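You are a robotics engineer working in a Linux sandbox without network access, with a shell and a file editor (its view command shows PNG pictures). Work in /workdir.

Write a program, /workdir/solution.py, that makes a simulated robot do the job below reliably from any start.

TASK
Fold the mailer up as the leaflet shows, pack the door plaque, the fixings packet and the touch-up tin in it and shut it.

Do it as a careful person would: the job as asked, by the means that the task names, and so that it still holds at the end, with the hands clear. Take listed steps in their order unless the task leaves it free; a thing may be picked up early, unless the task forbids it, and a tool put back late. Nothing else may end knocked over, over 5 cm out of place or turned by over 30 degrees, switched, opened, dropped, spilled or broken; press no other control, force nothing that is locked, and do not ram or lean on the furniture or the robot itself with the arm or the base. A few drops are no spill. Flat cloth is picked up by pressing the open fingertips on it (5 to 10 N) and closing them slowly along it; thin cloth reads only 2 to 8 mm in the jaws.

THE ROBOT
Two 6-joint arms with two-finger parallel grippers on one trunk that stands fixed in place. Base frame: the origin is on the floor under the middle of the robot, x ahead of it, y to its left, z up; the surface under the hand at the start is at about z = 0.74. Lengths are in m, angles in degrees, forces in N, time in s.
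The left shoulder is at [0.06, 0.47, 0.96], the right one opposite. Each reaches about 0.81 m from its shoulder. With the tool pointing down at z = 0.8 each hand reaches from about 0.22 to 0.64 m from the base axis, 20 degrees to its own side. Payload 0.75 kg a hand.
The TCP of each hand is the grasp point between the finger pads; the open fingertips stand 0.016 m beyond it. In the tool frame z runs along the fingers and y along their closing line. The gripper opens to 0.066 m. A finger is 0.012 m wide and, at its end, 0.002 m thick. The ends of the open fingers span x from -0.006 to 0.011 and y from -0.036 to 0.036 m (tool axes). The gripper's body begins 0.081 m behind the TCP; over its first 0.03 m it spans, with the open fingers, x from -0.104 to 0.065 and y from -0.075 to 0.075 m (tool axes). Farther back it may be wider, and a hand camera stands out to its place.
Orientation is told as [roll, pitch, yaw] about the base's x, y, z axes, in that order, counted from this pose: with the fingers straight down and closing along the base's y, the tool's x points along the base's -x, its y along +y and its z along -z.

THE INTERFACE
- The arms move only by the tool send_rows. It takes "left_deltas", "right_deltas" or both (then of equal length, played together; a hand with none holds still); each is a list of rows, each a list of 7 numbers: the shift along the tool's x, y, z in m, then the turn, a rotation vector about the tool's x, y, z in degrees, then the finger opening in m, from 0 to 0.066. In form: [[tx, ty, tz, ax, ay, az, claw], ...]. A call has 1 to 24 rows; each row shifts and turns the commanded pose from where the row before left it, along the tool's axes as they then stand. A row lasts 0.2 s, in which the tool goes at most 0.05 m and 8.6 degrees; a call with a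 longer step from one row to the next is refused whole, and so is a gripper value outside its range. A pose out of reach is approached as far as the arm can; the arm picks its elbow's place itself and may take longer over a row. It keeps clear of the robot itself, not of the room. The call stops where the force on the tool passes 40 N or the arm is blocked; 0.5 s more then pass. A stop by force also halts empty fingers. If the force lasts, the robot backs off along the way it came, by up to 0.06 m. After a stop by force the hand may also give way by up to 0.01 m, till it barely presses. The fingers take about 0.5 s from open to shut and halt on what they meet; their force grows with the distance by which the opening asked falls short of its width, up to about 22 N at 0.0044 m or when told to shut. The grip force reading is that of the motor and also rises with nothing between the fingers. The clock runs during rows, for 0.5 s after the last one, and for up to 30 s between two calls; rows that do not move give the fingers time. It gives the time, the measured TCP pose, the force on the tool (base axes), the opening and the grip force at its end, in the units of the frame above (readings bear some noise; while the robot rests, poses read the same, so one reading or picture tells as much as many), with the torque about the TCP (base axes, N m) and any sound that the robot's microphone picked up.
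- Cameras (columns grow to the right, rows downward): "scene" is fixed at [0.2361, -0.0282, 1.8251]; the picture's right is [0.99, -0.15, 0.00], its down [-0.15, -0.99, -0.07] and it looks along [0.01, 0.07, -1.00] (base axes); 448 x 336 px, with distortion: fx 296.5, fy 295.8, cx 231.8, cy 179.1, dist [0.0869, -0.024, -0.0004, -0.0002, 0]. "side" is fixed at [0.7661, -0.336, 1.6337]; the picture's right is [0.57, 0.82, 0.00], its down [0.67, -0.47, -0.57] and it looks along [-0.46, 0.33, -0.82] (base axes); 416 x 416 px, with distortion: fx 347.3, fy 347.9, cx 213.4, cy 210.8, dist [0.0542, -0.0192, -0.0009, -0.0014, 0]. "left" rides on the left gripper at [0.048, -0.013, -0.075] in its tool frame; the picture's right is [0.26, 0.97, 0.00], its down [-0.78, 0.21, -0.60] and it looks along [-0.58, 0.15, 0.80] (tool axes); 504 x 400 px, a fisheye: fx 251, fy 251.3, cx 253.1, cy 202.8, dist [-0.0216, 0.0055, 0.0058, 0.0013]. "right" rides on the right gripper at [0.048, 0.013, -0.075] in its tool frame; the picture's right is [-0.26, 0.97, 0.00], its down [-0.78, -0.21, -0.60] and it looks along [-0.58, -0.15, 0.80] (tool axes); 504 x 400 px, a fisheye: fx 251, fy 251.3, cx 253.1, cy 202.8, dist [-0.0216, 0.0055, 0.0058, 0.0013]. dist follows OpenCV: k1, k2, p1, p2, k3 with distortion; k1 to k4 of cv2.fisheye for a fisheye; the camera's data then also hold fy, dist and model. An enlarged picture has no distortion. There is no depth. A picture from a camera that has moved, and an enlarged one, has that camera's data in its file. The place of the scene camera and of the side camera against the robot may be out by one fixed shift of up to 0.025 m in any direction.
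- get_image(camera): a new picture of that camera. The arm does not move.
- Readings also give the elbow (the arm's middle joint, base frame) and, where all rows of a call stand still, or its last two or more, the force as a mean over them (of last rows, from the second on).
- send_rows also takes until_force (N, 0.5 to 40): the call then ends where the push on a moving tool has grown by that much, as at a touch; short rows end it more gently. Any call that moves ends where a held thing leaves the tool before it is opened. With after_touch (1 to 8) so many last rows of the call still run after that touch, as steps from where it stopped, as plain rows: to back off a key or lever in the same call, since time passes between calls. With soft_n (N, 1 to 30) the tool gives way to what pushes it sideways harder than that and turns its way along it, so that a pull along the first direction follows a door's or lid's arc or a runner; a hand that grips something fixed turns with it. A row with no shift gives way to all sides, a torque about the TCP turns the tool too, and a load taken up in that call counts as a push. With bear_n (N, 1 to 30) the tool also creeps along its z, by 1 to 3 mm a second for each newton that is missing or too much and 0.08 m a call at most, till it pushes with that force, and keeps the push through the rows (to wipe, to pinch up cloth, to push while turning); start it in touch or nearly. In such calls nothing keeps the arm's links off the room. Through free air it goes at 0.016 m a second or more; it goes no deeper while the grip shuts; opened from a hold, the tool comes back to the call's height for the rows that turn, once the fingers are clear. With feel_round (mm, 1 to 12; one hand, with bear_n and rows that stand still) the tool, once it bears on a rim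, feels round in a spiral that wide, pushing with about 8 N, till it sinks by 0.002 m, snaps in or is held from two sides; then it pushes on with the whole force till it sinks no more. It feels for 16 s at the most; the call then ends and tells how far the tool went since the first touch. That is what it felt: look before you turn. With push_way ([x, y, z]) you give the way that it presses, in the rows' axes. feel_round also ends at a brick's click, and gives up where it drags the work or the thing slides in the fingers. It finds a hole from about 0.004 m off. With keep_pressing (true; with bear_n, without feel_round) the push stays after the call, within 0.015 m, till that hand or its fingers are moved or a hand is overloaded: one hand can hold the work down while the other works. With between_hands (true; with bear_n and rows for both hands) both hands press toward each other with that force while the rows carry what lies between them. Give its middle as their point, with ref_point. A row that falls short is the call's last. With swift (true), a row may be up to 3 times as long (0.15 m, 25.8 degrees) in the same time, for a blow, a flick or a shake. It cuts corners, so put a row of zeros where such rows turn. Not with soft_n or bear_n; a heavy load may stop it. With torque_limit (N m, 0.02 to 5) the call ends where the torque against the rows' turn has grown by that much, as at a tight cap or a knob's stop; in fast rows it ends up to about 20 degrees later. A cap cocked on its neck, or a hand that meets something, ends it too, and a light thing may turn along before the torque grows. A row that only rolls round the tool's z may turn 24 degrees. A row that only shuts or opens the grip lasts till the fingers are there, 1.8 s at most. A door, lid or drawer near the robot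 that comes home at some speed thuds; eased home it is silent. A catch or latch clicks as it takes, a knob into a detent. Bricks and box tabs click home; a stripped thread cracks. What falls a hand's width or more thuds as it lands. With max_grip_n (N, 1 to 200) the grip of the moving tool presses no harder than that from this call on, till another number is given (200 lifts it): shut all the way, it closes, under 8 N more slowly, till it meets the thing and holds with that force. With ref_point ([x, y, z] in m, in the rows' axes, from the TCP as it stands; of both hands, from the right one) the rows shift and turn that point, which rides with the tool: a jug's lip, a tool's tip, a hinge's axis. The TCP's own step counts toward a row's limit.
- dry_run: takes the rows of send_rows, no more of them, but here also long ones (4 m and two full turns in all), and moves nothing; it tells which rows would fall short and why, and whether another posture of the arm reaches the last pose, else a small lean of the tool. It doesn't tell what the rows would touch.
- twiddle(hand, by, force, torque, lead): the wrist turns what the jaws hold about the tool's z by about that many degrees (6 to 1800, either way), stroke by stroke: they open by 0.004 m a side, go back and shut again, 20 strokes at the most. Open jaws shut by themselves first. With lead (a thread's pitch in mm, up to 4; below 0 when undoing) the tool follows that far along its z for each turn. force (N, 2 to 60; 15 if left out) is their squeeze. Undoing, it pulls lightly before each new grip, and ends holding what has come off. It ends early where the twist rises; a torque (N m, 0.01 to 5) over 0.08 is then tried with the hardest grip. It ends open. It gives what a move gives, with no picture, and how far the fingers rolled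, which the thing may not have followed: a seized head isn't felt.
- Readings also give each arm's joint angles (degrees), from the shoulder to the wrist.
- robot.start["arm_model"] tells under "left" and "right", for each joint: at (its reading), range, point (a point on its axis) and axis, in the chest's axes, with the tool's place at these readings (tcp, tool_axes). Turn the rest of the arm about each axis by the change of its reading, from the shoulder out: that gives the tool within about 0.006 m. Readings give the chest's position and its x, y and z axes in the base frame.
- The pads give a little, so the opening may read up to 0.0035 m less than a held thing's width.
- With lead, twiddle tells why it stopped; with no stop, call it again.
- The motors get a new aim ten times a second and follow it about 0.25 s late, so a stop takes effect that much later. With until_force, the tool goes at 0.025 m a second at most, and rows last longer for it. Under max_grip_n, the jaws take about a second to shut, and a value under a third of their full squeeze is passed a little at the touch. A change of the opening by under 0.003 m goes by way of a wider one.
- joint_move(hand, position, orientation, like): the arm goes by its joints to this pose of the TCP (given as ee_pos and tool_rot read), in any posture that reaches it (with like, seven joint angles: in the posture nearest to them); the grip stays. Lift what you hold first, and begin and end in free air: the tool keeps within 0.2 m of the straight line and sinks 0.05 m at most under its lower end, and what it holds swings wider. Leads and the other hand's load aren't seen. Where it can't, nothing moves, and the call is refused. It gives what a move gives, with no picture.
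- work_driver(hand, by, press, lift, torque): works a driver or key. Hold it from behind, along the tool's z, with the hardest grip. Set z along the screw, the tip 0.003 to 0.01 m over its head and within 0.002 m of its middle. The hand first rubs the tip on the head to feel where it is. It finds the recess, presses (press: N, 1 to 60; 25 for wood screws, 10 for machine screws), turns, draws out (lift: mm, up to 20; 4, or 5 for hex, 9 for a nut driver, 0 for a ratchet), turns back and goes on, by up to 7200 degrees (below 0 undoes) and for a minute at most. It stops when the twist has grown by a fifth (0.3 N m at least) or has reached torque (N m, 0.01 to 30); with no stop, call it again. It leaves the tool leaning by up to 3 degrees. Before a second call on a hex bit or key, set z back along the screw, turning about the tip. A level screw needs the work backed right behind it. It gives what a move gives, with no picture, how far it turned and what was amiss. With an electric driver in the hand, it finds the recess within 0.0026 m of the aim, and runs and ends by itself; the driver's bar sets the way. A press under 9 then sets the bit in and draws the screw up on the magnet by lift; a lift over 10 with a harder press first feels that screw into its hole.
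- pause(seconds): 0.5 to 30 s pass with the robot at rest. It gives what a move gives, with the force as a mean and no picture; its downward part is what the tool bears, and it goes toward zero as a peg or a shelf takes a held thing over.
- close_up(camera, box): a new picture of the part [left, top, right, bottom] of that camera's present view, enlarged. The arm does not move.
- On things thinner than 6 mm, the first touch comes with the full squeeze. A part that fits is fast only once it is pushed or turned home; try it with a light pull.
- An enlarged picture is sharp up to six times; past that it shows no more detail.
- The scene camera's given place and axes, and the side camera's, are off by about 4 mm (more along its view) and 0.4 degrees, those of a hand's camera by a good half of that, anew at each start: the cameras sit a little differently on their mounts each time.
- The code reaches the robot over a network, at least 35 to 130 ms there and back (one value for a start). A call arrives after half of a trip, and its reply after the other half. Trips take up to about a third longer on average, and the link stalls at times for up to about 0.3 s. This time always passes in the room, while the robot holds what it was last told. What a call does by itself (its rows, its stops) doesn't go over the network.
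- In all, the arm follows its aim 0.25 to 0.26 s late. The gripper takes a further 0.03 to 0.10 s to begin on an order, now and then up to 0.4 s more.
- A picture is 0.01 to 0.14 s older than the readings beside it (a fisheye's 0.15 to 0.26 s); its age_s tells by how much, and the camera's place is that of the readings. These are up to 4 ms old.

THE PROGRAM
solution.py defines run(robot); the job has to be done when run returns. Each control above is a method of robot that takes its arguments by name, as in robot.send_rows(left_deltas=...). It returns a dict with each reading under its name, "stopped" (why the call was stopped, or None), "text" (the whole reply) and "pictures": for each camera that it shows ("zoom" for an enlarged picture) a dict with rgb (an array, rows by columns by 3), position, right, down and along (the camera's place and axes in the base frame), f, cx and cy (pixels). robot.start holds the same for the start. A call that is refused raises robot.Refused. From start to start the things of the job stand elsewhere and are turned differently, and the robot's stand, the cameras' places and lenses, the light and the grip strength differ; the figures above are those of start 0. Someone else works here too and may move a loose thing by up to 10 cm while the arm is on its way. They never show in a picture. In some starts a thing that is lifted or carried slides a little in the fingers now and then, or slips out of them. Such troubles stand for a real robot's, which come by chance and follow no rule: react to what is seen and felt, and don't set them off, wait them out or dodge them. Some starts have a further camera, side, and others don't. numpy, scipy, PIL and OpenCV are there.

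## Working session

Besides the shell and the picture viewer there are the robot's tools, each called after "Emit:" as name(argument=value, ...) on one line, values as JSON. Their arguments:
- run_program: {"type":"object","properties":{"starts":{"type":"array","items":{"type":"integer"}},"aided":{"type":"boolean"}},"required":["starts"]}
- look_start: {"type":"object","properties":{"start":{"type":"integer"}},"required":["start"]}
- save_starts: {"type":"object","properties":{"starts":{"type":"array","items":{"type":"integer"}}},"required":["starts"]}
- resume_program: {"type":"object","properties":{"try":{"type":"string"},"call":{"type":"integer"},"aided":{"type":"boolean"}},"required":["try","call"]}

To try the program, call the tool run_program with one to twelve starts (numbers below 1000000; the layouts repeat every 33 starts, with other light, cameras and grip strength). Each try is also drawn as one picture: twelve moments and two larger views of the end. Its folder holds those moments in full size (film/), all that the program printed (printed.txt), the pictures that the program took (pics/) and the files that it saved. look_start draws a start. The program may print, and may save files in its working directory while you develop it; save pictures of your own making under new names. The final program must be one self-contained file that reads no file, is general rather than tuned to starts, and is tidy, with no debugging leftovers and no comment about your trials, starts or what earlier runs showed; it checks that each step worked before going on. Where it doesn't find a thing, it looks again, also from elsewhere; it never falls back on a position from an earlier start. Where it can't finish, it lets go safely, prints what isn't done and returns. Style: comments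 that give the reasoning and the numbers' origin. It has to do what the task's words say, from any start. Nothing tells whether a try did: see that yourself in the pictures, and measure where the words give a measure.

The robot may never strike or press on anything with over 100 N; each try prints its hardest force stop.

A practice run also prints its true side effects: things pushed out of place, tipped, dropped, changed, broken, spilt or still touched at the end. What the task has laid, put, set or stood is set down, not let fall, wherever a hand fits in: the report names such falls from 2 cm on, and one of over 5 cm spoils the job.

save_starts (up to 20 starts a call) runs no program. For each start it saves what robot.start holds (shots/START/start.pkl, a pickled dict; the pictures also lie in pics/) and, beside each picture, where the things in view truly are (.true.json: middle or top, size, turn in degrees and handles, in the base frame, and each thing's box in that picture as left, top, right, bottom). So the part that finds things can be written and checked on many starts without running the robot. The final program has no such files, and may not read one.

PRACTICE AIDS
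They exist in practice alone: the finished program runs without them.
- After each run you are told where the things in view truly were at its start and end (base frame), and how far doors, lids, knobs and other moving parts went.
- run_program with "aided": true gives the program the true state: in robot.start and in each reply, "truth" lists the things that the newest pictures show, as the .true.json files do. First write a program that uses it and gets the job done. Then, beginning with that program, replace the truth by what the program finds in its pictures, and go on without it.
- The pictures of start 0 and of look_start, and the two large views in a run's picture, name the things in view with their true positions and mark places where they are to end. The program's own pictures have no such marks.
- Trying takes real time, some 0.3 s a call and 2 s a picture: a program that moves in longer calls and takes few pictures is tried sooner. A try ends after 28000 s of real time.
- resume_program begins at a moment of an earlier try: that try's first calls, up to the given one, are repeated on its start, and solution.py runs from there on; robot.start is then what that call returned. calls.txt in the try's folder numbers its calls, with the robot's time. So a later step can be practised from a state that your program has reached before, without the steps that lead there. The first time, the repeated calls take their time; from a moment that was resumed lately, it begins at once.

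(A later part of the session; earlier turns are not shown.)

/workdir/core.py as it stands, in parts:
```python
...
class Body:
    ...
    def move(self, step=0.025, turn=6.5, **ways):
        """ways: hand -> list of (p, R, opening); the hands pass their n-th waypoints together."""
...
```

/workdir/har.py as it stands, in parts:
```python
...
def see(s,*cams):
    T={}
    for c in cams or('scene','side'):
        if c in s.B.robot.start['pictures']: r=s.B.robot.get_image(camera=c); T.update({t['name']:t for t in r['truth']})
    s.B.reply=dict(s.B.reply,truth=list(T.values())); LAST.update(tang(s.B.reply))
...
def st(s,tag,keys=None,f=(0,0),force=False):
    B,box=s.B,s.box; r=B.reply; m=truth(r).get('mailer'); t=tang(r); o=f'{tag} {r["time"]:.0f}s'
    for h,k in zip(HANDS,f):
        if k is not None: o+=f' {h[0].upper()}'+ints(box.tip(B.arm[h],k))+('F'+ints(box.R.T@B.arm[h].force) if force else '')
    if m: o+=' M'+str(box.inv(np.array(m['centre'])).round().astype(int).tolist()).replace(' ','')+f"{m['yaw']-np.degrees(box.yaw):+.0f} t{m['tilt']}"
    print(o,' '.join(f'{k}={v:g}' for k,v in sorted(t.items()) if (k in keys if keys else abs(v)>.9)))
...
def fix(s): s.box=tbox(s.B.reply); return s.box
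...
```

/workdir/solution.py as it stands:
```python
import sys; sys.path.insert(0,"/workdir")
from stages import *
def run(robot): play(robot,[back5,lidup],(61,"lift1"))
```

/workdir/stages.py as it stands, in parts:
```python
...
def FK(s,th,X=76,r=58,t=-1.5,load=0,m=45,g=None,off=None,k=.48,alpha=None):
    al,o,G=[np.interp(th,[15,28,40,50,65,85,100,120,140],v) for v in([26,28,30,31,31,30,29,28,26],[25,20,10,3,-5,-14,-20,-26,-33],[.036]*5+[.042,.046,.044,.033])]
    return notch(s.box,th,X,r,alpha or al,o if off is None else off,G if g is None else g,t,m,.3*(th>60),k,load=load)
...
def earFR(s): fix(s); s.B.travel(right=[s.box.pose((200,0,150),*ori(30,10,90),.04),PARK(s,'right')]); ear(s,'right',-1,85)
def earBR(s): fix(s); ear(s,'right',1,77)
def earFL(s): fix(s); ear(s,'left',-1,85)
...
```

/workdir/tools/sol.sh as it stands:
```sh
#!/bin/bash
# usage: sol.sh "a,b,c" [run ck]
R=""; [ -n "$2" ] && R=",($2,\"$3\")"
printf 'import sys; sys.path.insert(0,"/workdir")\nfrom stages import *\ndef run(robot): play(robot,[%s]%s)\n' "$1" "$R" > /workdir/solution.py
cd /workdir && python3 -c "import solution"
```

```bash
cd /workdir; cat dev.py har.py lib0.py
```

```text
import sys,time,pickle,os
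from core import *
from vis2 import *
from vis import fit_cam
from lib0 import truth, zoom
np.set_printoptions(precision=2,suppress=True,linewidth=200)
SHORT={'front wall':'front','back wall':'back','lid':'lid','tuck flap':'tuck'}
for s,n in(('left','L'),('right','R')):
    for a,b in(('outer wall','outer'),('wall top','top'),('inner wall','inner'),('back ear','earB'),('front ear','earF'),('lid wing','wing')): SHORT[f'{s} {a}']=b+n
def tang(r): return {SHORT[n[7:]]:t['now'] for n,t in truth(r).items() if 'now' in t}
class Box:
    def __init__(s,x,y,yaw): s.set(x,y,yaw)
    def set(s,x,y,yaw): s.o=np.array([x,y,TABLE]); s.yaw=yaw; s.R=rot([0,0,yaw])
    def p(s,*v): return s.o+s.R@np.array(v,float)/1000
    def inv(s,p): return s.R.T@(p-s.o)*1000
    def pose(s,tip,z,y,g=0,finger=0,F=(0,0,0)):
        R=s.R@frame(z,y); return (s.p(*tip)-R@(TIP+[0,finger*g/2,0]),R,g,s.R@np.array(F,float))
    def tip(s,a,finger=0):
        p,R=a.pose; return s.inv(p+R@(TIP+[0,finger*a.opening/2,0])).round(1)
def tbox(r):
    m=truth(r)['mailer']; return Box(*m['centre'][:2],np.radians(m['yaw']))
def tilt(deg,az):
    """tool axis leaning so that the hand lies toward azimuth az (box frame)"""
    a,z=np.radians(deg),np.radians(az); return np.array([-np.sin(a)*np.cos(z),-np.sin(a)*np.sin(z),-np.cos(a)])
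def calibrate(B,box):
    views={h:[] for h in HANDS}; pics={h:[] for h in HANDS}
    for (x,y,z,lean,az,yaw) in((150,40,170,0,0,0),(150,110,120,15,0,-35),(190,60,90,35,0,-85),(130,-10,130,25,-40,-60),(120,150,110,20,60,10),(130,60,80,15,0,30)):
        W={}
        for h,s in(('left',-1),('right',1)):
            zz=tilt(lean,az)*[s,1,1]; yy=np.array([-np.cos(np.radians(yaw)),s*np.sin(np.radians(yaw)),0])
            W[h]=[box.pose((s*x,y,z),zz,yy,MAX_OPEN),None]
        B.move(free=True,**W)
        for h in HANDS:
            a=B.arm[h]; ct=a.in_tool(B.robot.get_image(camera=h)['pictures'][h]); pics[h].append(ct)
            c=a.camera(ct); p=a.pose[0]; f=fit_cam(c,box.p(0,0,T),box.R,p)
            if f and f['n']>80: views[h].append((a.q.copy(),ct,f['cam'],p,sqrt_info(np.linalg.inv(f['cov'])/.5**2,np.r_[[.002]*3,[.0005]*3])))
    for h in HANDS:
        a=B.arm[h]; c=dict(pics[h][0],rgb=np.max([p['rgb'] for p in pics[h]],0)); x,H,q=fit_mount(c,a.opening)
        a.th,r=fit_arm(a,views[h],(x,sqrt_info(H/.4**2,np.r_[[.0005]*3,[.0003]*3])),box.o,box.R)
        print(h,'mount q',q,'res',r,'th',np.degrees(a.th[:6]),a.th[6:9]*1e3,np.degrees(a.th[9:14]),a.th[14:]*1e3)
    return views
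def begin(robot):
    B=Body(robot); box=tbox(robot.start)
    B.move(free=True,step=.04,**{h:[(np.array([.33,s*.25,1.0]),R_DOWN,None)] for h,s in(('left',1),('right',-1))})
    key='/workdir/cache/th_%d.pkl'%int(1e4*abs(robot.start['left_ee_pos'][0])+1e7*abs(robot.start['right_ee_pos'][1]))
    if os.path.exists(key):
        for h,th in pickle.load(open(key,'rb')).items(): B.arm[h].th=th
    else:
        calibrate(B,box); pickle.dump({h:B.arm[h].th for h in HANDS},open(key.split('/')[-1],'wb'))
    return B,box
def rep(B,box,tag='',f=(0,0)):
    r=B.reply; m=truth(r).get('mailer'); L,R=B.arm['left'],B.arm['right']
    mm='' if not m else f"M{box.inv(np.array(m['centre'])).round(0)} {m['yaw']} t{m['tilt']}"
    print(tag,r['time'],'L',box.tip(L,f[0]),(box.R.T@L.force).round(0),'R',box.tip(R,f[1]),(box.R.T@R.force).round(0),mm,' '.join(f'{k}={v:.0f}' for k,v in sorted(tang(r).items()) if abs(v)>.9))
def arc(H,u,th,r,t=0):
    """point of a flap with hinge point H, flat direction u (box frame): th degrees up, r along it, t off its mid-plane (inner side +)"""
    a=np.radians(th); u=np.array([*u,0.]); z=np.array([0,0,1.])
    return np.array([*H,1.5])+r*(u*np.cos(a)+z*np.sin(a))+t*(z*np.cos(a)-u*np.sin(a))
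SG={'left':-1,'right':1}
def mir(v,s): return np.array(v,float)*[s,1,1]
def drag(B,box,to,X=125,dz=-6):
    P=lambda b,z:{h:[b.pose((s*X,0,z),mir(tilt(15,-20),s),[-1,0,0])] for h,s in SG.items()}
    B.move(**P(box,60),free=True); B.move(**P(box,12),free=True); B.move(**P(box,dz),step=.005); rep(B,box,'press')
    n=int(max(np.linalg.norm(to.o-box.o),abs(to.yaw-box.yaw)*.125)/.008)+1
    W=[P(Box(*(box.o+(to.o-box.o)*t)[:2],box.yaw+(to.yaw-box.yaw)*t),dz) for t in np.arange(1,n+1)/n]
    B.move(**{h:[w[h][0] for w in W] for h in SG}); rep(B,to,'dragged')
    B.move(**P(to,12),step=.006); rep(B,to,'up'); B.move(**P(to,60),free=True)
    return tbox(B.reply)
LOG=[]
_take=Body.take
def take(s,r):
    _take(s,r)
    for h,a in s.arm.items():
        qc=a.ik(*a.aim,a.q,a.fk); J=a.fk(a.q)[2]
        if qc is not None: LOG.append((h,r['time'],a.q.copy(),qc,a.goal_q.copy(),a.side.copy(),J.T@np.r_[r[h+'_torque'],r[h+'_wrist_force']]))
    pickle.dump(LOG,open('log.pkl','wb'))
    return r
Body.take=take
def tipzoom(robot,a,finger,half=45,cache={}):
    h=a.name
    if h not in cache: cache[h]=Arm(h,robot.start).in_tool(robot.start['pictures'][h])
    c=nudged(cache[h],a.th[11:],cache[h]['position']); return zoom(robot,h,c,TIP+[0,finger*a.opening/2,0],half)
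def seezoom(robot,a,P,half=45,cache={}):
    h=a.name
    if h not in cache: cache[h]=Arm(h,robot.start).in_tool(robot.start['pictures'][h])
    return zoom(robot,h,a.camera(cache[h]),P,half)
"""development harness: stages with checkpoints"""
from dev import *
import glob
Body.take=_take=sys.modules['dev']._take
class Counted:
    def __init__(s,robot,n=0): s.__dict__.update(r=robot,n=n,start=robot.start,Refused=robot.Refused)
    def __getattr__(s,k):
        f=getattr(s.r,k)
        def g(**a):
            s.n+=1; return f(**a)
        return g
class S: pass
def save(s,name):
    B=s.B; rb=B.robot; rp=B.reply; B.robot=None; B.reply={k:v for k,v in rp.items() if k!='pictures'}
    pickle.dump((s,rb.n,rb.start),open(f'ck_{name}.pkl','wb')); B.robot=rb; B.reply=rp; print(f'== {name} call {rb.n}')
def play(robot,stages,resume=None):
    if resume:
        s,n,st=pickle.load(open(glob.glob('/workdir/runs/%03d_*/ck_%s.pkl'%resume)[0],'rb')); s.B.robot=Counted(robot,n); s.B.robot.start=st
        d=max(np.abs(np.array(robot.start[h+'_ee_pos'])-s.B.reply[h+'_ee_pos']).max() for h in HANDS)
        if d>.001: print('RESUME MISMATCH',d)
    else:
        s=S(); s.B,s.box=begin(Counted(robot))
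    for f in stages:
        f(s); save(s,f.__name__)
def see(s,*cams):
    T={}
    for c in cams or('scene','side'):
        if c in s.B.robot.start['pictures']: r=s.B.robot.get_image(camera=c); T.update({t['name']:t for t in r['truth']})
    s.B.reply=dict(s.B.reply,truth=list(T.values())); LAST.update(tang(s.B.reply))
def shot(s,P=(0,0,30),half=60,cam='side'):
    r=zoom(s.B.robot,cam,s.B.robot.start['pictures'][cam],s.box.p(*P),half); return r
def ints(v): return str(np.round(v).astype(int).tolist()).replace(' ','')
def st(s,tag,keys=None,f=(0,0),force=False):
    B,box=s.B,s.box; r=B.reply; m=truth(r).get('mailer'); t=tang(r); o=f'{tag} {r["time"]:.0f}s'
    for h,k in zip(HANDS,f):
        if k is not None: o+=f' {h[0].upper()}'+ints(box.tip(B.arm[h],k))+('F'+ints(box.R.T@B.arm[h].force) if force else '')
    if m: o+=' M'+str(box.inv(np.array(m['centre'])).round().astype(int).tolist()).replace(' ','')+f"{m['yaw']-np.degrees(box.yaw):+.0f} t{m['tilt']}"
    print(o,' '.join(f'{k}={v:g}' for k,v in sorted(t.items()) if (k in keys if keys else abs(v)>.9)))
def drag(s,to,X=110,Y=40,F=5.5,lean=15,az=0):
    B,box=s.B,s.box
    P=lambda b,z,f=0,v=(0,0):{h:[b.pose((g*X,np.clip(Y-g*X*np.tan((box.yaw+to.yaw+np.pi)/2),-38,40),z),mir(tilt(lean,az),g),[-1,0,0],F=(0,0,-f))] for h,g in SG.items()}
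    B.move(**P(box,60),free=True); B.move(**P(box,12),free=True)
    B.move(**{h:P(box,3)[h]+P(box,3,F)[h] for h in SG},step=.005)
    n=int(max(np.linalg.norm(to.o-box.o),abs(to.yaw-box.yaw)*X/1000)/.006)+1
    W=[P(Box(*(box.o+(to.o-box.o)*t)[:2],box.yaw+(to.yaw-box.yaw)*t),3,F) for t in np.arange(1,n+1)/n]
    B.move(**{h:[w[h][0] for w in W]+[None] for h in SG}); s.box=to; st(s,'dragged',force=True)
    B.move(**{h:P(to,3)[h]+P(to,12)[h]+P(to,60)[h] for h in SG},step=.015)
    s.box=tbox(B.reply)
LOC=pickle.load(open('/workdir/cache/loc.pkl','rb')); LAST={}
def tbox(r):
    T=truth(r); LAST.update(tang(r)); F=fold(LAST); A,W=[],[]
    if 'mailer' in T: A.append([0,0]); W.append(T['mailer']['centre'][:2])
    now=tang(r)
    for n,t in T.items():
        if 'now' not in t: continue
        k=SHORT[n[7:]]; j=k; ok=True
        while PANELS[j]['parent']: ok&=j in now; j=PANELS[j]['parent']
        if ok:
            for p,w in zip(LOC[k],(t['centre'],t['pivot'])): A.append((F[k][:3,:3]@p+F[k][:3,3])[:2]); W.append(w[:2])
    A=np.array(A)/1000; W=np.array(W); a,w=A-A.mean(0),W-W.mean(0)
    yaw=np.arctan2(np.sum(a[:,0]*w[:,1]-a[:,1]*w[:,0]),np.sum(a*w)) if len(A)>3 else np.radians(T['mailer']['yaw'])
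    return Box(*(W.mean(0)-rot([0,0,yaw])[:2,:2]@A.mean(0)),yaw)
def fix(s): s.box=tbox(s.B.reply); return s.box
def torque(th,most,k):
    """hinge moment at th degrees for a hinge that has been bent to `most` before"""
    most=max(most,th,5); return max(0,k*np.radians(th-.58*(most-5)))
def RX(d): return rot([np.radians(d),0,0])
def notch(box,th,X,r,alpha,off,g,t=-1.5,most=0,T=0,k=1.0,load=1):
    """lower finger under the back wall's right corner"""
    Q=RX(th); a,o=np.radians([alpha,off]); ax=Q@np.array([np.cos(a)*np.cos(o),np.sin(a)*np.cos(o),np.sin(o)])
    f=load*torque(th,most,k)/(r/1000)
    return box.pose(Q@[X,r,t]+[0,54,1.5],-ax,-Q[:,2],g,1,Q@[0,-T*f,f])
def ori(lean,az,roll):
    z=tilt(lean,az); a=np.radians(az); y0=np.array([np.sin(a),-np.cos(a),0]); return z,rot(z*np.radians(roll))@y0
def goto(s,to,tol=.008):
    for i in range(3):
        if np.linalg.norm(to.o-s.box.o)<tol and abs(to.yaw-s.box.yaw)<.045: break
        drag(s,Box(*(to.o+.07*(to.o-s.box.o))[:2],to.yaw+.2*(to.yaw-s.box.yaw)),Y=40 if max(to.o[0],s.box.o[0])<.34 else 0)
    print('at',s.box.o.round(3).tolist(),round(np.degrees(s.box.yaw),1))
def ex(s,*skip,**ang):
    s.ang=dict(getattr(s,'ang',{}),**ang); s.skip=skip
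def snap(s): pass
def angs(s): return dict(LAST,**tang(s.B.reply))
import numpy as np, time
from scipy.spatial.transform import Rotation as Rot
np.set_printoptions(precision=4,suppress=True,linewidth=200)
R0=np.diag([-1.,1,-1])
def rpy2R(a): return Rot.from_euler('xyz',a,degrees=True).as_matrix()@R0
def R2rpy(R): return Rot.from_matrix(R@R0).as_euler('xyz',degrees=True)
class Bot:
    def __init__(s,robot):
        s.r=robot; s.last=robot.start
        s.cmd={h:[np.array(s.last[h+'_ee_pos']),rpy2R(s.last[h+'_tool_rot']),min(.066,s.last[h+'_opening'])] for h in('left','right')}
    def meas(s,h): return np.array(s.last[h+'_ee_pos']),rpy2R(s.last[h+'_tool_rot'])
    def path(s,h,wps,step=.03,ang=7):
        p,R,g=s.cmd[h]; out=[]
        for w in wps:
            p2=p if w[0] is None else np.array(w[0],float); R2=R if w[1] is None else w[1]; g2=g if len(w)<3 or w[2] is None else w[2]
            rv=Rot.from_matrix(R.T@R2).as_rotvec()
            n=int(max(1,np.ceil(np.linalg.norm(p2-p)/step),np.ceil(np.degrees(np.linalg.norm(rv))/ang)))
            for i in range(1,n+1): out.append((p+(p2-p)*i/n,R@Rot.from_rotvec(rv*i/n).as_matrix(),g2))
            p,R,g=p2,R2,g2
        return out
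    def go(s,left=None,right=None,step=.03,ang=7,**kw):
        P={h:s.path(h,w,step,ang) for h,w in(('left',left),('right',right)) if w}
        n=max(map(len,P.values()))
        for h in P: P[h]+= [P[h][-1]]*(n-len(P[h]))
        for k in range(0,n,24):
            a={}
            for h in P:
                p,R,g=s.cmd[h]; rows=[]
                for p2,R2,g2 in P[h][k:k+24]:
                    rows.append([*map(float,R.T@(p2-p)),*map(float,Rot.from_matrix(R.T@R2).as_rotvec(degrees=True)),float(g2)]); p,R,g=p2,R2,g2
                a[h+'_deltas']=rows; s.cmd[h]=[p,R,g]
            s.last=s.r.send_rows(**a,**kw)
            if s.last['stopped']:
                print('STOP',s.last['stopped'])
                if 'measured one' in s.last['stopped']:
                    for h in s.cmd: s.cmd[h][:2]=s.meas(h)
                break
        return s.last
    def show(s,tag=''):
        for h in('left','right'):
            p,R=s.meas(h); c=s.cmd[h]
            print(tag,h,'t',s.last['time'],'p',p,'err mm',((p-c[0])*1000).round(1),'rot err',Rot.from_matrix(R@c[1].T).as_rotvec(degrees=True).round(1),'F',s.last[h+'_wrist_force'],'open',s.last[h+'_opening'])
import cv2
def project(c,P):
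    P=np.atleast_2d(P)-c['position']; x=P@c['right'];y=P@c['down'];z=P@c['along']
    m=c.get('model'); fy=c.get('fy',c['f'])
    if m=='fisheye':
        r=np.hypot(x,y)+1e-12; th=np.arctan2(r,z); k=c['dist']
        d=th*(1+k[0]*th**2+k[1]*th**4+k[2]*th**6+k[3]*th**8); u,v=d*x/r,d*y/r
    else:
        u,v=x/z,y/z
        if m=='radial':
            k1,k2,p1,p2,k3=c['dist']; r2=u*u+v*v; s=1+k1*r2+k2*r2**2+k3*r2**3
            u,v=u*s+2*p1*u*v+p2*(r2+2*u*u),v*s+p1*(r2+2*v*v)+2*p2*u*v
    return np.stack([c['f']*u+c['cx'],fy*v+c['cy']],1)
def zoom(robot,cam,c,P,half):
    u,v=project(c,P)[0]; H,W=c['rgb'].shape[:2]
    hw=half; hh=half*H/W
    u=min(max(u,hw),W-hw); v=min(max(v,hh),H-hh)
    return robot.close_up(camera=cam,box=[int(u-hw),int(v-hh),int(u+hw),int(v+hh)])
def frame(z,y):
    z=np.array(z,float);z/=np.linalg.norm(z); y=np.array(y,float);y-=z*(y@z);y/=np.linalg.norm(y)
    return np.stack([np.cross(y,z),y,z],1)
def truth(r):
    return {t['name']:t for t in r.get('truth',[])}
def angs(r):
    T=truth(r); o=[]
    for n in sorted(T):
        if 'now' in T[n] and abs(T[n]['now'])>.4: o.append(f"{''.join(w[0] if w in('left','right','front','back') and len(n.split())>3 else w[:5] for w in n.split()[1:])}={T[n]['now']}")
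    m=T.get('mailer',{})
    return f"{m.get('centre')} {m.get('yaw')} t{m.get('tilt')} "+' '.join(o)
class MF:
    def __init__(s,r):
        m=truth(r)['mailer']; s.o=np.array([*m['centre'][:2],.740]); s.R=Rot.from_euler('z',m['yaw'],degrees=True).as_matrix()
    def p(s,x,y,z): return s.o+s.R@np.array([x,y,z])/1000
    def inv(s,p): return s.R.T@(p-s.o)*1000
    def pose(s,tip,z,y,g=0,finger=0):
        R=s.R@frame(z,y)
        return (s.p(*tip)-R@np.array([0,finger*g/2,.016]),R,g)
    def tip(s,b,h,finger=0):
        p,R=b.meas(h); return s.inv(p+R@np.array([0,finger*b.last[h+'_opening']/2,.016])).round(1)
```

```bash
cd /workdir; cat vis.py vis2.py chk.py dry.py /tmp/d3.py; cat tools/mont.py; ls runs | tail -5; ls view | tail -20
```

```text
import numpy as np, cv2
from scipy.spatial.transform import Rotation as Rot
from lib0 import project
def rot(v): return cv2.Rodrigues(np.asarray(v,float))[0]
T=1.5
def _panels():
    P={}
    def sym(h): return h+[(-x,y) for x,y in h[::-1]]
    notch=[(11*np.cos(a),-118.7+11*np.sin(a)) for a in np.radians([90,67,45,22,0])]
    # name: parent, pivot, axis, outline
    P['floor']=(None,None,None,sym([(93.3,-54),(93.3,54)]))
    P['front']=('floor',(0,-54),(-1,0),sym(notch[1:]+[(89.9,-118.7),(89.9,-54)]))
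    P['back']=('floor',(0,54),(1,0),sym([(89.9,54),(89.9,118.9)]))
    P['lid']=('back',(0,118.9),(1,0),sym([(82,118.9),(82,223.6)]))
    P['tuck']=('lid',(0,223.6),(1,0),sym([(77,223.6)]+[(55+22*np.cos(a),260+22*np.sin(a)) for a in np.radians([0,22,45,67,90])]))
    ear=[(89.9,57.2),(135.5,57.2),(139,61),(139,100.4),(114.5,114.7),(89.9,116)]
    for s,n in((1,'R'),(-1,'L')):
        def add(name,parent,x,poly): P[name+n]=(parent,(s*x,0),(0,-s),[(s*a,b) for a,b in poly])
        add('outer','floor',93.3,[(93.3,-54),(98,-55),(158.3,-55),(158.3,55),(98,55),(93.3,54)])
        add('top','outer'+n,158.3,[(158.3,-50.5),(165.2,-50.5),(165.2,50.5),(158.3,50.5)])
        h=[(165.2,-50),(226.8,-48),(226.8,-39),(230.2,-36.5),(230.2,-20),(226.8,-17.5)]
        add('inner','top'+n,165.2,h+[(a,-b) for a,b in h[::-1]])
        add('earB','back',89.9,ear); add('earF','front',89.9,[(a,-b) for a,b in ear])
        add('wing','lid',82,[(82,122),(90,122.3),(96.5,124.8),(109.3,132.6),(118.6,141),(128.3,152.5),(137.3,165.4),(137.3,196.5),(82,217)])
    out={}
    for k,(pa,pv,ax,poly) in P.items():
        poly=np.array(poly,float)
        if cv2.contourArea(poly.astype(np.float32),True)<0: poly=poly[::-1]
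        out[k]=dict(parent=pa,poly=poly,pivot=None if pv is None else np.array([*pv,0.]),axis=None if ax is None else np.array([*ax,0.]))
    return out
PANELS=_panels()
def _samples(step=5):
    for k,p in PANELS.items():
        pts=[];tan=[];free=[]
        for a,b in zip(p['poly'],np.roll(p['poly'],-1,0)):
            L=np.linalg.norm(b-a); t=(b-a)/L; n=np.array([t[1],-t[0]]); m=max(1,int(L/step))
            if L<4: continue
            for i in range(m):
                q=a+t*L*(i+.5)/m
                pts.append([*q,0]); tan.append([*t,0])
                free.append(not any(cv2.pointPolygonTest(o['poly'].astype(np.float32),tuple(map(float,q+.6*n)),False)>0 for j,o in PANELS.items() if j!=k))
        if k=='floor':
            for sx in(1,-1):
                for sy in(1,-1):
                    for d in(-7.5,-2.5,2.5,7.5):
                        for e in(1,-1): pts.append([sx*86.4+e*2.5,sy*28.2+d,0]); tan.append([0,-e,0]); free.append(True)
                    for e in(1,-1): pts.append([sx*86.4,sy*28.2+e*11.4,0]); tan.append([e,0,0]); free.append(True)
        p['pts'],p['tan'],p['free']=np.array(pts),np.array(tan),np.array(free)
_samples()
def fold(ang):
    """4x4 placement of each panel in the box frame (mm) for hinge angles in degrees"""
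    F={}
    for k,p in PANELS.items():
        M=np.eye(4)
        if p['parent']:
            R=rot(p['axis']*np.radians(ang.get(k,0))); M[:3,:3]=R; M[:3,3]=p['pivot']-R@p['pivot']; M=F[p['parent']]@M
        F[k]=M
    return F
FLAT=np.vstack([p['pts'][p['free']] for p in PANELS.values()])+[0,0,T]
FLATN=np.cross(np.vstack([p['tan'][p['free']] for p in PANELS.values()]),[0,0,1])
def sample(img,uv):
    uv=np.asarray(uv,np.float32); sh=uv.shape[:-1]; uv=uv.reshape(-1,2); n=len(uv)
    pad=(-n)%1000; uv=np.vstack([uv,np.zeros((pad,2),np.float32)]).reshape(-1,1000,2)
    return cv2.remap(img,uv,None,cv2.INTER_LINEAR,borderMode=cv2.BORDER_CONSTANT,borderValue=float('nan')).reshape(-1)[:n].reshape(sh)
def classes(rgb):
    """+1 card, -1 coloured background, 0 dark"""
    f=cv2.GaussianBlur(rgb.astype(np.float32),(0,0),1)+4; lo=f.min(2); 
    top=np.percentile(lo,97); white=np.median(f[lo>.85*top],0)
    g=f/white; sat=1-g.min(2)/g.max(2)
    S=np.zeros(lo.shape,np.float32); S[(sat>.25)&(g.max(2)>.2)]=-1; S[(sat<.18)&(g.min(2)>.55)]=1
    return S,g
def moved(c,w,t,about):
    R=rot(w); d=dict(c)
    for k in('right','down','along'): d[k]=R@c[k]
    d['position']=about+R@(c['position']-about)+t
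    return d
def fit_cam(c,o,Rb,about,coarse=True):
    """true camera pose from the flat blank; turn about `about` and shift"""
    S,g=classes(c['rgb']); W=lambda P:o+P@Rb.T/1000
    x=np.zeros(6)
    if coarse:
        Sb=cv2.GaussianBlur(S,(0,0),2); Pi,Po=W(FLAT[::3]-6*FLATN[::3]),W(FLAT[::3]+6*FLATN[::3]); PP=np.vstack([Pi,Po]); sg=np.r_[np.ones(len(Pi)),-np.ones(len(Po))]
        G=np.radians(np.arange(-8,8.1,2)); best=-1e9
        for w in np.stack(np.meshgrid(G,G,G),-1).reshape(-1,3):
            s=np.nansum(sample(Sb,project(moved(c,w,0,about),PP))*sg)
            if s>best: best,x[:3]=s,w
    I=np.ascontiguousarray(cv2.GaussianBlur(g.min(2),(0,0),.7)).astype(np.float32)
    P=W(FLAT); N=FLATN@Rb.T; sig=np.array([.1,.1,.1,.02,.02,.02])
    for r in(16,12,8,6,4,3,3):
        cc=moved(c,x[:3],x[3:],about); uv=project(cc,P); t=project(cc,P+np.cross([0,0,1],N)*.001)-uv
        n=np.stack([t[:,1],-t[:,0]],1); n/=np.linalg.norm(n,axis=1,keepdims=True); n*=np.sign(np.sum(n*(project(cc,P+N*.001)-uv),1))[:,None]
        d=np.arange(-r-2,r+2.1,.5); pr=sample(I,uv[:,None]+d[None,:,None]*n[:,None])
        gr=(pr[:,:-4]-pr[:,4:])*(pr[:,:-4]>.55); gr=np.nan_to_num(gr); dd=d[2:-2]
        j=np.argmax(gr*np.exp(-.5*(dd/r)**2)*(np.abs(dd)<=r),1); j=np.clip(j,1,len(dd)-2); i=np.arange(len(j))
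        a,b_,e=gr[i,j-1],gr[i,j],gr[i,j+1]; off=dd[j]+.5*np.clip(.5*(a-e)/np.minimum(a-2*b_+e,-1e-6),-1,1)
        ok=(b_>.15)&np.isfinite(pr).all(1)&((P-cc['position'])@cc['along']>0)
        if ok.sum()<12: return None
        tg=uv+off[:,None]*n
        for it in range(4):
            f=lambda x:np.sum((project(moved(c,x[:3],x[3:],about),P[ok])-tg[ok])*n[ok],1)
            r0=f(x); J=np.stack([(f(x+1e-5*e)-r0)/1e-5 for e in np.eye(6)],1); w=1/(1+(r0/max(.6,r/6))**2)**2
            H=J.T@(J*w[:,None])+np.diag(1/sig**2); x=x-np.linalg.solve(H,J.T@(w*r0)+x/sig**2)
    return dict(x=x,n=int((np.abs(r0)<1).sum()),rms=float(np.sqrt(np.sum(w*r0**2)/w.sum())),cov=np.linalg.inv(H),cam=moved(c,x[:3],x[3:],about),res=r0,ok=ok)
def draw(c,o,Rb,ang={},sc=1,col=(255,0,0)):
    im=cv2.resize(c['rgb'],None,fx=sc,fy=sc,interpolation=cv2.INTER_CUBIC); F=fold(ang)
    for k,p in PANELS.items():
        P=(p['pts']+[0,0,T])@F[k][:3,:3].T+F[k][:3,3]
        for u in (project(c,o+P@Rb.T/1000)+.5)*sc-.5:
            if np.all(np.abs(u)<5000): cv2.circle(im,tuple(np.round(u).astype(int).tolist()),1,col,-1)
    return im
from core import *
from vis import PANELS, fold, FLAT, FLATN, sample, classes, T, draw

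def finger_edges(gap):
    P, along = [], []
    for s in (1, -1):
        a, b = np.array([7.74, 0, 16.3]), np.array([-1.69, 0, 16.3])
        for p, q, ts in ((a, b, np.linspace(.2, .8, 6)), (b, np.array([-17.95, 4.27, -30]), np.linspace(.06, .8, 10)),
                         (np.array([14.47, 14.4, -15]), a + [0, 2.14, 0], np.linspace(.2, .92, 10))):
            P += [((p + (q - p) * t) / 1000 + [0, gap / 2, 0]) * [1, s, 1] for t in ts]
            along += [unit(q - p) * [s, 1, s]] * len(ts)
    return np.array(P), np.array(along)

def gauss_newton(f, x, prior, scale, rounds=3):
    for _ in range(rounds):
        r = f(x)
        J = np.stack([(f(x + 1e-5 * e) - r) / 1e-5 for e in np.eye(len(x))], 1)
        w = 1 / (1 + (r / scale) ** 2) ** 2
        H = J.T @ (J * w[:, None])
        x = x - np.linalg.solve(H + np.diag(prior ** -2.), J.T @ (w * r) + x / prior ** 2)
    return x, r, H

def fit_mount(c, gap):
    I = cv2.GaussianBlur(np.minimum(c["rgb"][..., 0], 150).astype(np.float32), (0, 0), .6)
    P, along = finger_edges(gap)
    x = np.zeros(6)
    for r in (20, 12, 8, 5, 3, 2, 2):
        cc = nudged(c, x, c["position"])
        uv = project(cc, P)
        t = project(cc, P + along * 1e-4) - uv
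        n = t[:, ::-1] * [-1, 1] / np.linalg.norm(t, axis=1, keepdims=True)
        d = np.arange(-r - 1.5, r + 1.6, .25)
        prof = sample(I, uv[:, None] + d[:, None] * n[:, None])
        rise = prof[:, 12:] - prof[:, :-12]
        target, ok = uv + d[6:-6][rise.argmax(1)][:, None] * n, rise.max(1) > 15
        x, res, H = gauss_newton(lambda x: np.sum((project(nudged(c, x, c["position"]), P) - target) * n, 1)[ok],
                                 x, 3 * Arm.PRIOR[11:], max(.5, r / 5))
    return x, H, np.sum(np.abs(res) < .7) / len(P)

def cam_axes(c):
    return np.stack([c["right"], c["down"], c["along"]], 1)

def sqrt_info(H, floor):
    C = np.linalg.inv(H + np.eye(len(H))) + np.diag(floor ** 2)
    return np.linalg.cholesky(np.linalg.inv(C)).T

def fit_arm(arm, views, mount, box_o, box_R):
    """views: (q, camera in tool axes, fitted camera in the world, point it was fitted about, information)"""
    def residuals(th):
        out = [th / Arm.PRIOR, mount[1] @ (th[11:] - mount[0])]
        for q, c_tool, seen, about, W in views:
            c = arm.camera(c_tool, q, th)
            Q = cam_axes(seen) @ cam_axes(c).T
            r = W @ np.r_[rotvec(Q), seen["position"] - about - Q @ (c["position"] - about)]
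            out.append(r / (1 + r @ r / 25) ** .4)
        return np.concatenate(out)
    s = least_squares(residuals, arm.th, x_scale=Arm.PRIOR)
    return s.x, np.linalg.norm(s.fun[23:].reshape(-1, 6), axis=1)
"""offline reach / clearance checks"""
import os; os.environ['OPENBLAS_NUM_THREADS']='1'
from dev import *
from scipy.spatial import cKDTree
def boxpts(x,y,z,d=5):
    g=[np.linspace(a,b,max(2,int((b-a)/d)+1)) for a,b in(x,y,z)]
    P=np.stack(np.meshgrid(*g),-1).reshape(-1,3)
    on=np.any([(P[:,i]==g[i][0])|(P[:,i]==g[i][-1]) for i in range(3)],0); return P[on]
def finger():
    P=[]
    for h in np.r_[0:30:2,30:85:4]:
        w=np.interp(h,[0,46,60,85],[4.7,19.5,27,27]); cx=np.interp(h,[0,46],[3,1.5])
        yi=np.interp(h,[0,60,85],[0,6,6]); yo=np.interp(h,[0,47,55,85],[2.1,24,25.5,25.5]); wo=np.interp(h,[0,31,60,85],[4.7,12,20,20])
        for t in np.linspace(-1,1,7): P+=[[cx+t*w,yi,16.3-h],[cx+t*wo,yo,16.3-h]]
        for s in(1,-1):
            for t in(.33,.66): P.append([cx+s*(w+(wo-w)*t),yi+(yo-yi)*t,16.3-h])
    return np.array(P)
FING=finger()
def BODY(h):
    s=-1 if h=='left' else 1
    return np.vstack([boxpts((-20,20),(-73,73),(-105,-72),7),boxpts((42,65),(s*13-14,s*13+14),(-95,-64),7),boxpts((20,55),(-10,10),(-120,-95),9),
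      boxpts((-104,-55),(-23,23),(-135,-84),8),boxpts((-60,-20),(-20,20),(-150,-110),9),boxpts((-30,30),(-38,38),(-200,-105),10)])
BODYS={h:BODY(h) for h in HANDS}
def handpts(h,p,R,g):
    F=FING+[0,g*500,0]; return p+np.vstack([F,F*[1,-1,1],BODYS[h]])@R.T/1000
TIPMASK=np.r_[FING[:,2]>12,FING[:,2]>12,np.zeros(len(BODYS['left']),bool)]
DM={}
for k,p in PANELS.items():
    lo=p['poly'].min(0)-40; n=((p['poly'].max(0)+40-lo)*2).astype(int); im=np.full(n[::-1],255,np.uint8); cv2.fillPoly(im,[np.round((p['poly']-lo)*2).astype(np.int32)],0)
    DM[k]=(lo,n-1,cv2.distanceTransform(im,cv2.DIST_L2,5)/2)
FC={}
def paneldist(P,ang):
    """P in box frame mm -> {panel: clearance of each point}"""
    out={}; key=tuple(sorted(ang.items()))
    if key not in FC: FC[key]=fold(ang)
    if ang.get('nose'): P=(P-[0,-54,1.5])@rot([np.radians(ang['nose']),0,0])+[0,-54,1.5]
    if ang.get('pitch'): P=(P-[0,54,1.5])@rot([-np.radians(ang['pitch']),0,0])+[0,54,1.5]
    for k,M in FC[key].items():
        Q=(P-([0,0,1.5]+M[:3,3]))@M[:3,:3]; lo,n,D=DM[k]; i=np.clip((Q[:,:2]-lo)*2+.5,0,n).astype(int)
        out[k]=np.hypot(D[i[:,1],i[:,0]],np.maximum(np.abs(Q[:,2])-1.5,0))
    return out
START=pickle.load(open('/workdir/shots/27/start.pkl','rb'))
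ARMS={h:Arm(h,START) for h in HANDS}
def check(box,ang,tag='',near=8,q0=None,**poses):
    s=f'{tag:10s}'; P={}
    for h,(p,R,g,*_) in poses.items():
        a=ARMS[h]; q=a.q
        p0,R0,_=a.fk(q); dr=rotvec(R0.T@R)
        for t in np.linspace(0,1,8)[1:]:
            if q is not None: q=a.ik(p0+(p-p0)*t,R0@rot(dr*t),q)
        s+=f' {h[0].upper()}:'+('NOIK' if q is None else str(np.degrees(q).round().astype(int).tolist()).replace(' ','')+('LIM' if np.any(q<a.limits[:,0]+.05)|np.any(q>a.limits[:,1]-.05) else ''))
        W=handpts(h,p,R,g); P[h]=(W-box.o)@box.R*1000
        s+=f' lowbody{P[h][2*len(FING):,2].min():.0f}'
        for k,d in paneldist(P[h],ang).items():
            m=d[~TIPMASK].min()
            if m<near and not (k=='floor' and m>3): s+=f' {k}={m:.0f}'
    if len(P)==2: s+=f' | hands {cKDTree(P["left"]).query(P["right"])[0].min():.0f}'
    print(s); return P
def picture(scenes,out='/workdir/view/a.png',sc=.9):
    rows=[]
    for P,ang in scenes:
        ims=[]
        for u,v,o in(((1,0,0),(0,1,0),(270,290)),((1,0,0),(0,0,1),(270,400)),((0,1,0),(0,0,1),(240,400))):
            im=np.full((int(440*sc),int(540*sc),3),255,np.uint8); pr=lambda Q:(np.stack([Q@u+o[0],o[1]-Q@v],1)*sc).astype(int)
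            for h,c in(('left',(200,120,0)),('right',(0,120,230))):
                for x,y in pr(P[h]) if h in P else []: cv2.circle(im,(int(x),int(y)),1,c,-1)
            for k,M in fold(ang).items():
                Q=np.c_[PANELS[k]['poly'],np.zeros(len(PANELS[k]['poly']))]@M[:3,:3].T+M[:3,3]+[0,0,1.5]; cv2.polylines(im,[pr(Q).astype(np.int32)],True,(0,0,0),1,cv2.LINE_AA)
            ims.append(im)
        rows.append(np.hstack(ims))
    cv2.imwrite(out,np.vstack(rows))
def ori(lean,az,roll):
    """tool z, y: leaning toward az; roll=0: fingers close along the level line across the lean, camera up; 90: closing in the lean's plane"""
    z=tilt(lean,az); a=np.radians(az); y0=np.array([np.sin(a),-np.cos(a),0]); return z,rot(z*np.radians(roll))@y0
def solve(h,p,R):
    a=ARMS[h]; best=None
    for q0 in (a.q,a.q+[0,.3,0,.8,-.5,0],a.q+[0,.3,0,-.8,-.5,0]):
        q=a.ik(p,R,q0)
        if q is None: continue
        q=(q+np.pi)%(2*np.pi)-np.pi
        if q[4]<0: q=q+[0,0,0,np.pi,-2*q[4],np.pi]; q=(q+np.pi)%(2*np.pi)-np.pi
        return q
HGT=np.r_[16.3-FING[:,2],16.3-FING[:,2]]
def margins(box,h,pose,angs,others=(),skip=()):
    p,R,g=pose[:3]; W=handpts(h,p,R,g); P=(W-box.o)@box.R*1000; n=2*len(FING); m={}
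    m['table']=P[n:,2].min()-6; m['ftable']=((P[:n,2]-min(P[:n][HGT<3,2].min(),3))/np.maximum(HGT,1))[HGT>10].min()*100
    m['stand']=np.maximum(W[:,0]-.21,W[:,2]-.85).min()*1000
    far=np.r_[HGT>14,np.ones(len(P)-n,bool)]; w=np.r_[np.clip(50/np.maximum(HGT,1),1,3),np.ones(len(P)-n)]
    for ang in angs:
        for k,d in paneldist(P[far],ang).items():
            if k not in skip: m[k]=min(m.get(k,99),((d-(0 if True else 2))*w[far]).min())
    for O in others: m['hand']=min(m.get('hand',99),O.query(P)[0].min()-8)
    return m,P
def jm(h,pose):
    q=solve(h,*pose[:2]); a=ARMS[h]
    if q is None: return {'ik':-99},None
    d=np.degrees(q); lim=np.degrees(a.limits)
    return {'shoulder':(66-d[1])*2,'elbow':d[2]-35,'wrist':min(d[4]-10,120-d[4])*2,'roll':165-abs(d[5]),'fore':150-abs(d[3])},d
def best(box,h,tip,angs,g=0,finger=0,others=(),skip=(),leans=range(0,65,10),azs=range(0,360,15),rolls=range(0,360,30),top=4,cond=None):
    out=[]; trees=[cKDTree(O) for O in others]
    for l in leans:
        for az in (azs if l else list(azs)[:1]):
            for r in rolls:
                z,y=ori(l,az,r)
                if cond and not cond(z,y): continue
                pose=box.pose(tip,z,y,g,finger); W=handpts(h,*pose[:3])
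                if W[2*len(FING):,2].min()<TABLE+.005 or np.maximum(W[:,0]-.205,W[:,2]-.845).min()<0: continue
                m,P=margins(box,h,pose,angs,trees,skip); out.append([min(m.values()),l,az,r,m,pose])
    out.sort(key=lambda o:-o[0]); res=[]
    for o in out:
        if len(res)>=top and o[0]<res[top-1][0]: break
        j,q=jm(h,o[5]); o[4].update(j); o[0]=min(o[4].values()); res.append(o+[q]); res.sort(key=lambda o:-o[0])
    for o in res[:top]: print(f'  {h} {tip} lean {o[1]} az {o[2]} roll {o[3]}:',' '.join(f'{k}={v:.0f}' for k,v in sorted(o[4].items(),key=lambda kv:kv[1])[:4]),None if o[6] is None else o[6].round().astype(int).tolist())
    return res
def pts(box,h,pose): return (handpts(h,*pose[:3])-box.o)@box.R*1000
def report(box,h,pose,angs,tag='',others=(),skip=()):
    m,P=margins(box,h,pose,angs,[cKDTree(O) for O in others],skip); j,q=jm(h,pose); m.update(j)
    print(tag,h,' '.join(f'{k}={v:.0f}' for k,v in sorted(m.items(),key=lambda kv:kv[1])[:5]),None if q is None else q.round().astype(int).tolist()); return P

def search(box,h,tip,angs,g=0,finger=0,others=(),skip=(),lean=(0,80),az=(-180,180),roll=(0,360),n=500,top=2,tag=''):
    """random search, then local refinement; tip may be a function of a vector in [0,1]^2"""
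    rs=np.random.RandomState(0); trees=[cKDTree(O) for O in others]; lo,hi=np.array([lean,az,roll,(0,1),(0,1)],float).T; T=tip if callable(tip) else lambda u:tip
    def f(x,floor=-1e9):
        pose=box.pose(T(x[3:]),*ori(*x[:3]),g,finger); m,P=margins(box,h,pose,angs,trees,skip); q=None
        if min(m.values())>floor: j,q=jm(h,pose); m.update(j)
        v=np.array(list(m.values()),float); return v.min()+.05*np.minimum(v,15).mean(),x,m,q
    C=[]
    for i in range(n): C.append(f(lo+(hi-lo)*rs.rand(5),0 if i>20 else -1e9)); 
    C=sorted([c for c in C if c[3] is not None],key=lambda c:-c[0])[:top+2]; R=[]
    for c in C:
        for i in range(90):
            d=f(np.clip(c[1]+rs.randn(5)*[5,8,12,.25,.25]*(1-i/110),lo,hi),c[0]-1)
            if d[3] is not None and d[0]>c[0]: c=d
        R.append(c)
    for v,x,m,q in sorted(R,key=lambda c:-c[0])[:top]: print(f'{tag} {h} {np.round(T(x[3:])).astype(int).tolist()} ori{tuple(np.round(x[:3]).astype(int).tolist())}:',' '.join(f'{k}={v:.0f}' for k,v in sorted(m.items(),key=lambda kv:kv[1])[:4]),q.round().astype(int).tolist(),flush=True)
"""dry run of stages: clearances along every move"""
import sys; sys.path.insert(0,'/workdir')
import chk, har, stages, inspect
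from chk import *
def run(names,box,ang,start=None,thr=5,pic=None):
    s=har.S(); s.box=box; s.ang=dict(ang); s.skip=(); B=s.B=Body(type('R',(),dict(start=START,pause=lambda *a,**k:None,get_image=lambda *a,**k:None))())
    B.take=lambda r:r; B.settle=lambda *a,**k:True; s.dry=True
    for h,pose in (start(s) if start else {}).items():
        a=B.arm[h]; a.goal_q=a.q=solve(h,*pose[:2]); a.grip=pose[2]
    def send(plan,**o):
        worst={}; n=len(next(iter(plan.values())))
        for i in range(n):
            P={}; M={}
            for h in plan: B.arm[h].goal_q,B.arm[h].grip,B.arm[h].push=plan[h][i]; B.arm[h].q=plan[h][i][0]
            for h,a in B.arm.items():
                pose=(*a.goal,a.grip)
                if h in plan:
                    m,P[h]=margins(s.box,h,pose,[s.ang],skip=('floor',)+tuple(s.skip)); d=np.degrees(a.goal_q); m.pop('ftable')
                    m.update(shoulder=(66-d[1])*2,elbow=d[2]-35,wrist=min(abs(d[4])-8,120-d[4])*2,roll=172-abs(d[5]))
                    M.update({h[0].upper()+k:v for k,v in m.items()})
                else: P[h]=pts(s.box,h,pose)
            M['hands']=cKDTree(P['left']).query(P['right'])[0].min()-8
            for k,v in M.items():
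                if v<worst.get(k,(thr,))[0]: worst[k]=(v,i)
        f=[x for x in inspect.stack() if x.filename.endswith('stages.py') and x.function!='<lambda>'][0]
        if worst: print(f'{f.function}:{f.lineno} n={n}',' '.join(f'{k}={v:.0f}@{i}' for k,(v,i) in sorted(worst.items(),key=lambda kv:kv[1])))
        s.P=P; return True
    B.send=send
    for k in('st','see','shot','fix'): setattr(stages,k,lambda *a,**k:None)
    stages.angs=lambda s:s.ang
    sc=[]; stages.snap=lambda s:sc.append((s.P,dict(s.ang)))
    for n in names.split(','): getattr(stages,n)(s)
    if sc: picture(sc[:3],sc=.7)
    return s
import sys; sys.path.insert(0,'/workdir')
from dry import *
run(sys.argv[1],Box(.43,-.03,np.radians(-118)),dict(back=80,lid=-14,front=39),lambda s:dict(left=s.box.pose((-30,-130,100),*ori(36,275,90)),right=stages.FK(s,84,t=-16,g=.04)))
import sys
from PIL import Image, ImageDraw
# mont.py out cols scale files...
out,cols,sc=sys.argv[1],int(sys.argv[2]),float(sys.argv[3]); fs=sys.argv[4:]
ims=[Image.open(f).convert('RGB') for f in fs]
ims=[im.resize((int(im.width*sc),int(im.height*sc)),Image.LANCZOS) for im in ims]
w=max(i.width for i in ims);h=max(i.height for i in ims)
W=Image.new('RGB',(w*min(cols,len(ims)),h*((len(ims)+cols-1)//cols)))
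for i,(im,f) in enumerate(zip(ims,fs)):
    ImageDraw.Draw(im).text((3,3),f.split('/')[-1][:-4],fill=(255,255,0)); W.paste(im,(w*(i%cols),h*(i//cols)))
W.save(out)
061_start27
062_start27
063_start27
064_start27
065_start27
a.png
scenes0.png
scenes1.png
scenes2.png
```

View /workdir/start0/pics/000_side.png

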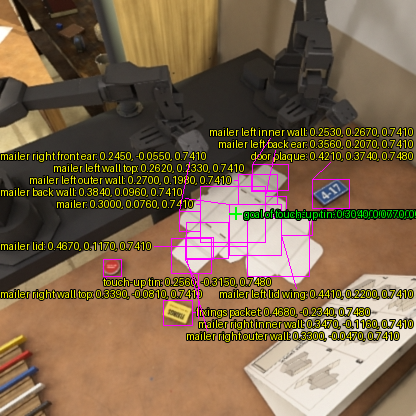

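```bash
cd /workdir; cat >> stages.py <<'E'

def unfork(s): s.B.move(right=[FK(s,84,160,105,t=-16,g=.04)]); see(s); st(s,'unforked'); fix(s)
E
sed -i "s/def earBR(s): fix(s); ear(s,'right',1,77)/def earBR(s): fix(s); ear(s,'right',1,87)/" stages.py
python3 /tmp/d3.py unfork,grip0,turn1,earFR,earBR,sideR; tools/sol.sh unfork,grip0,turn1,earFR,earBR,sideR 65 back5
```

```text
0.0662
carry:65 n=20 LearFL=0@9
ear:108 n=6 Rfront=0@1
0.0662
ear:110 n=10 Rfront=0@0
ear:107 n=6 RwingR=0@5
ear:108 n=6 Rback=0@0 RwingR=0@0
0.0662
ear:110 n=10 Rback=0@0 RwingR=0@0
side1:153 n=13 RearFR=0@3
0.0662
```

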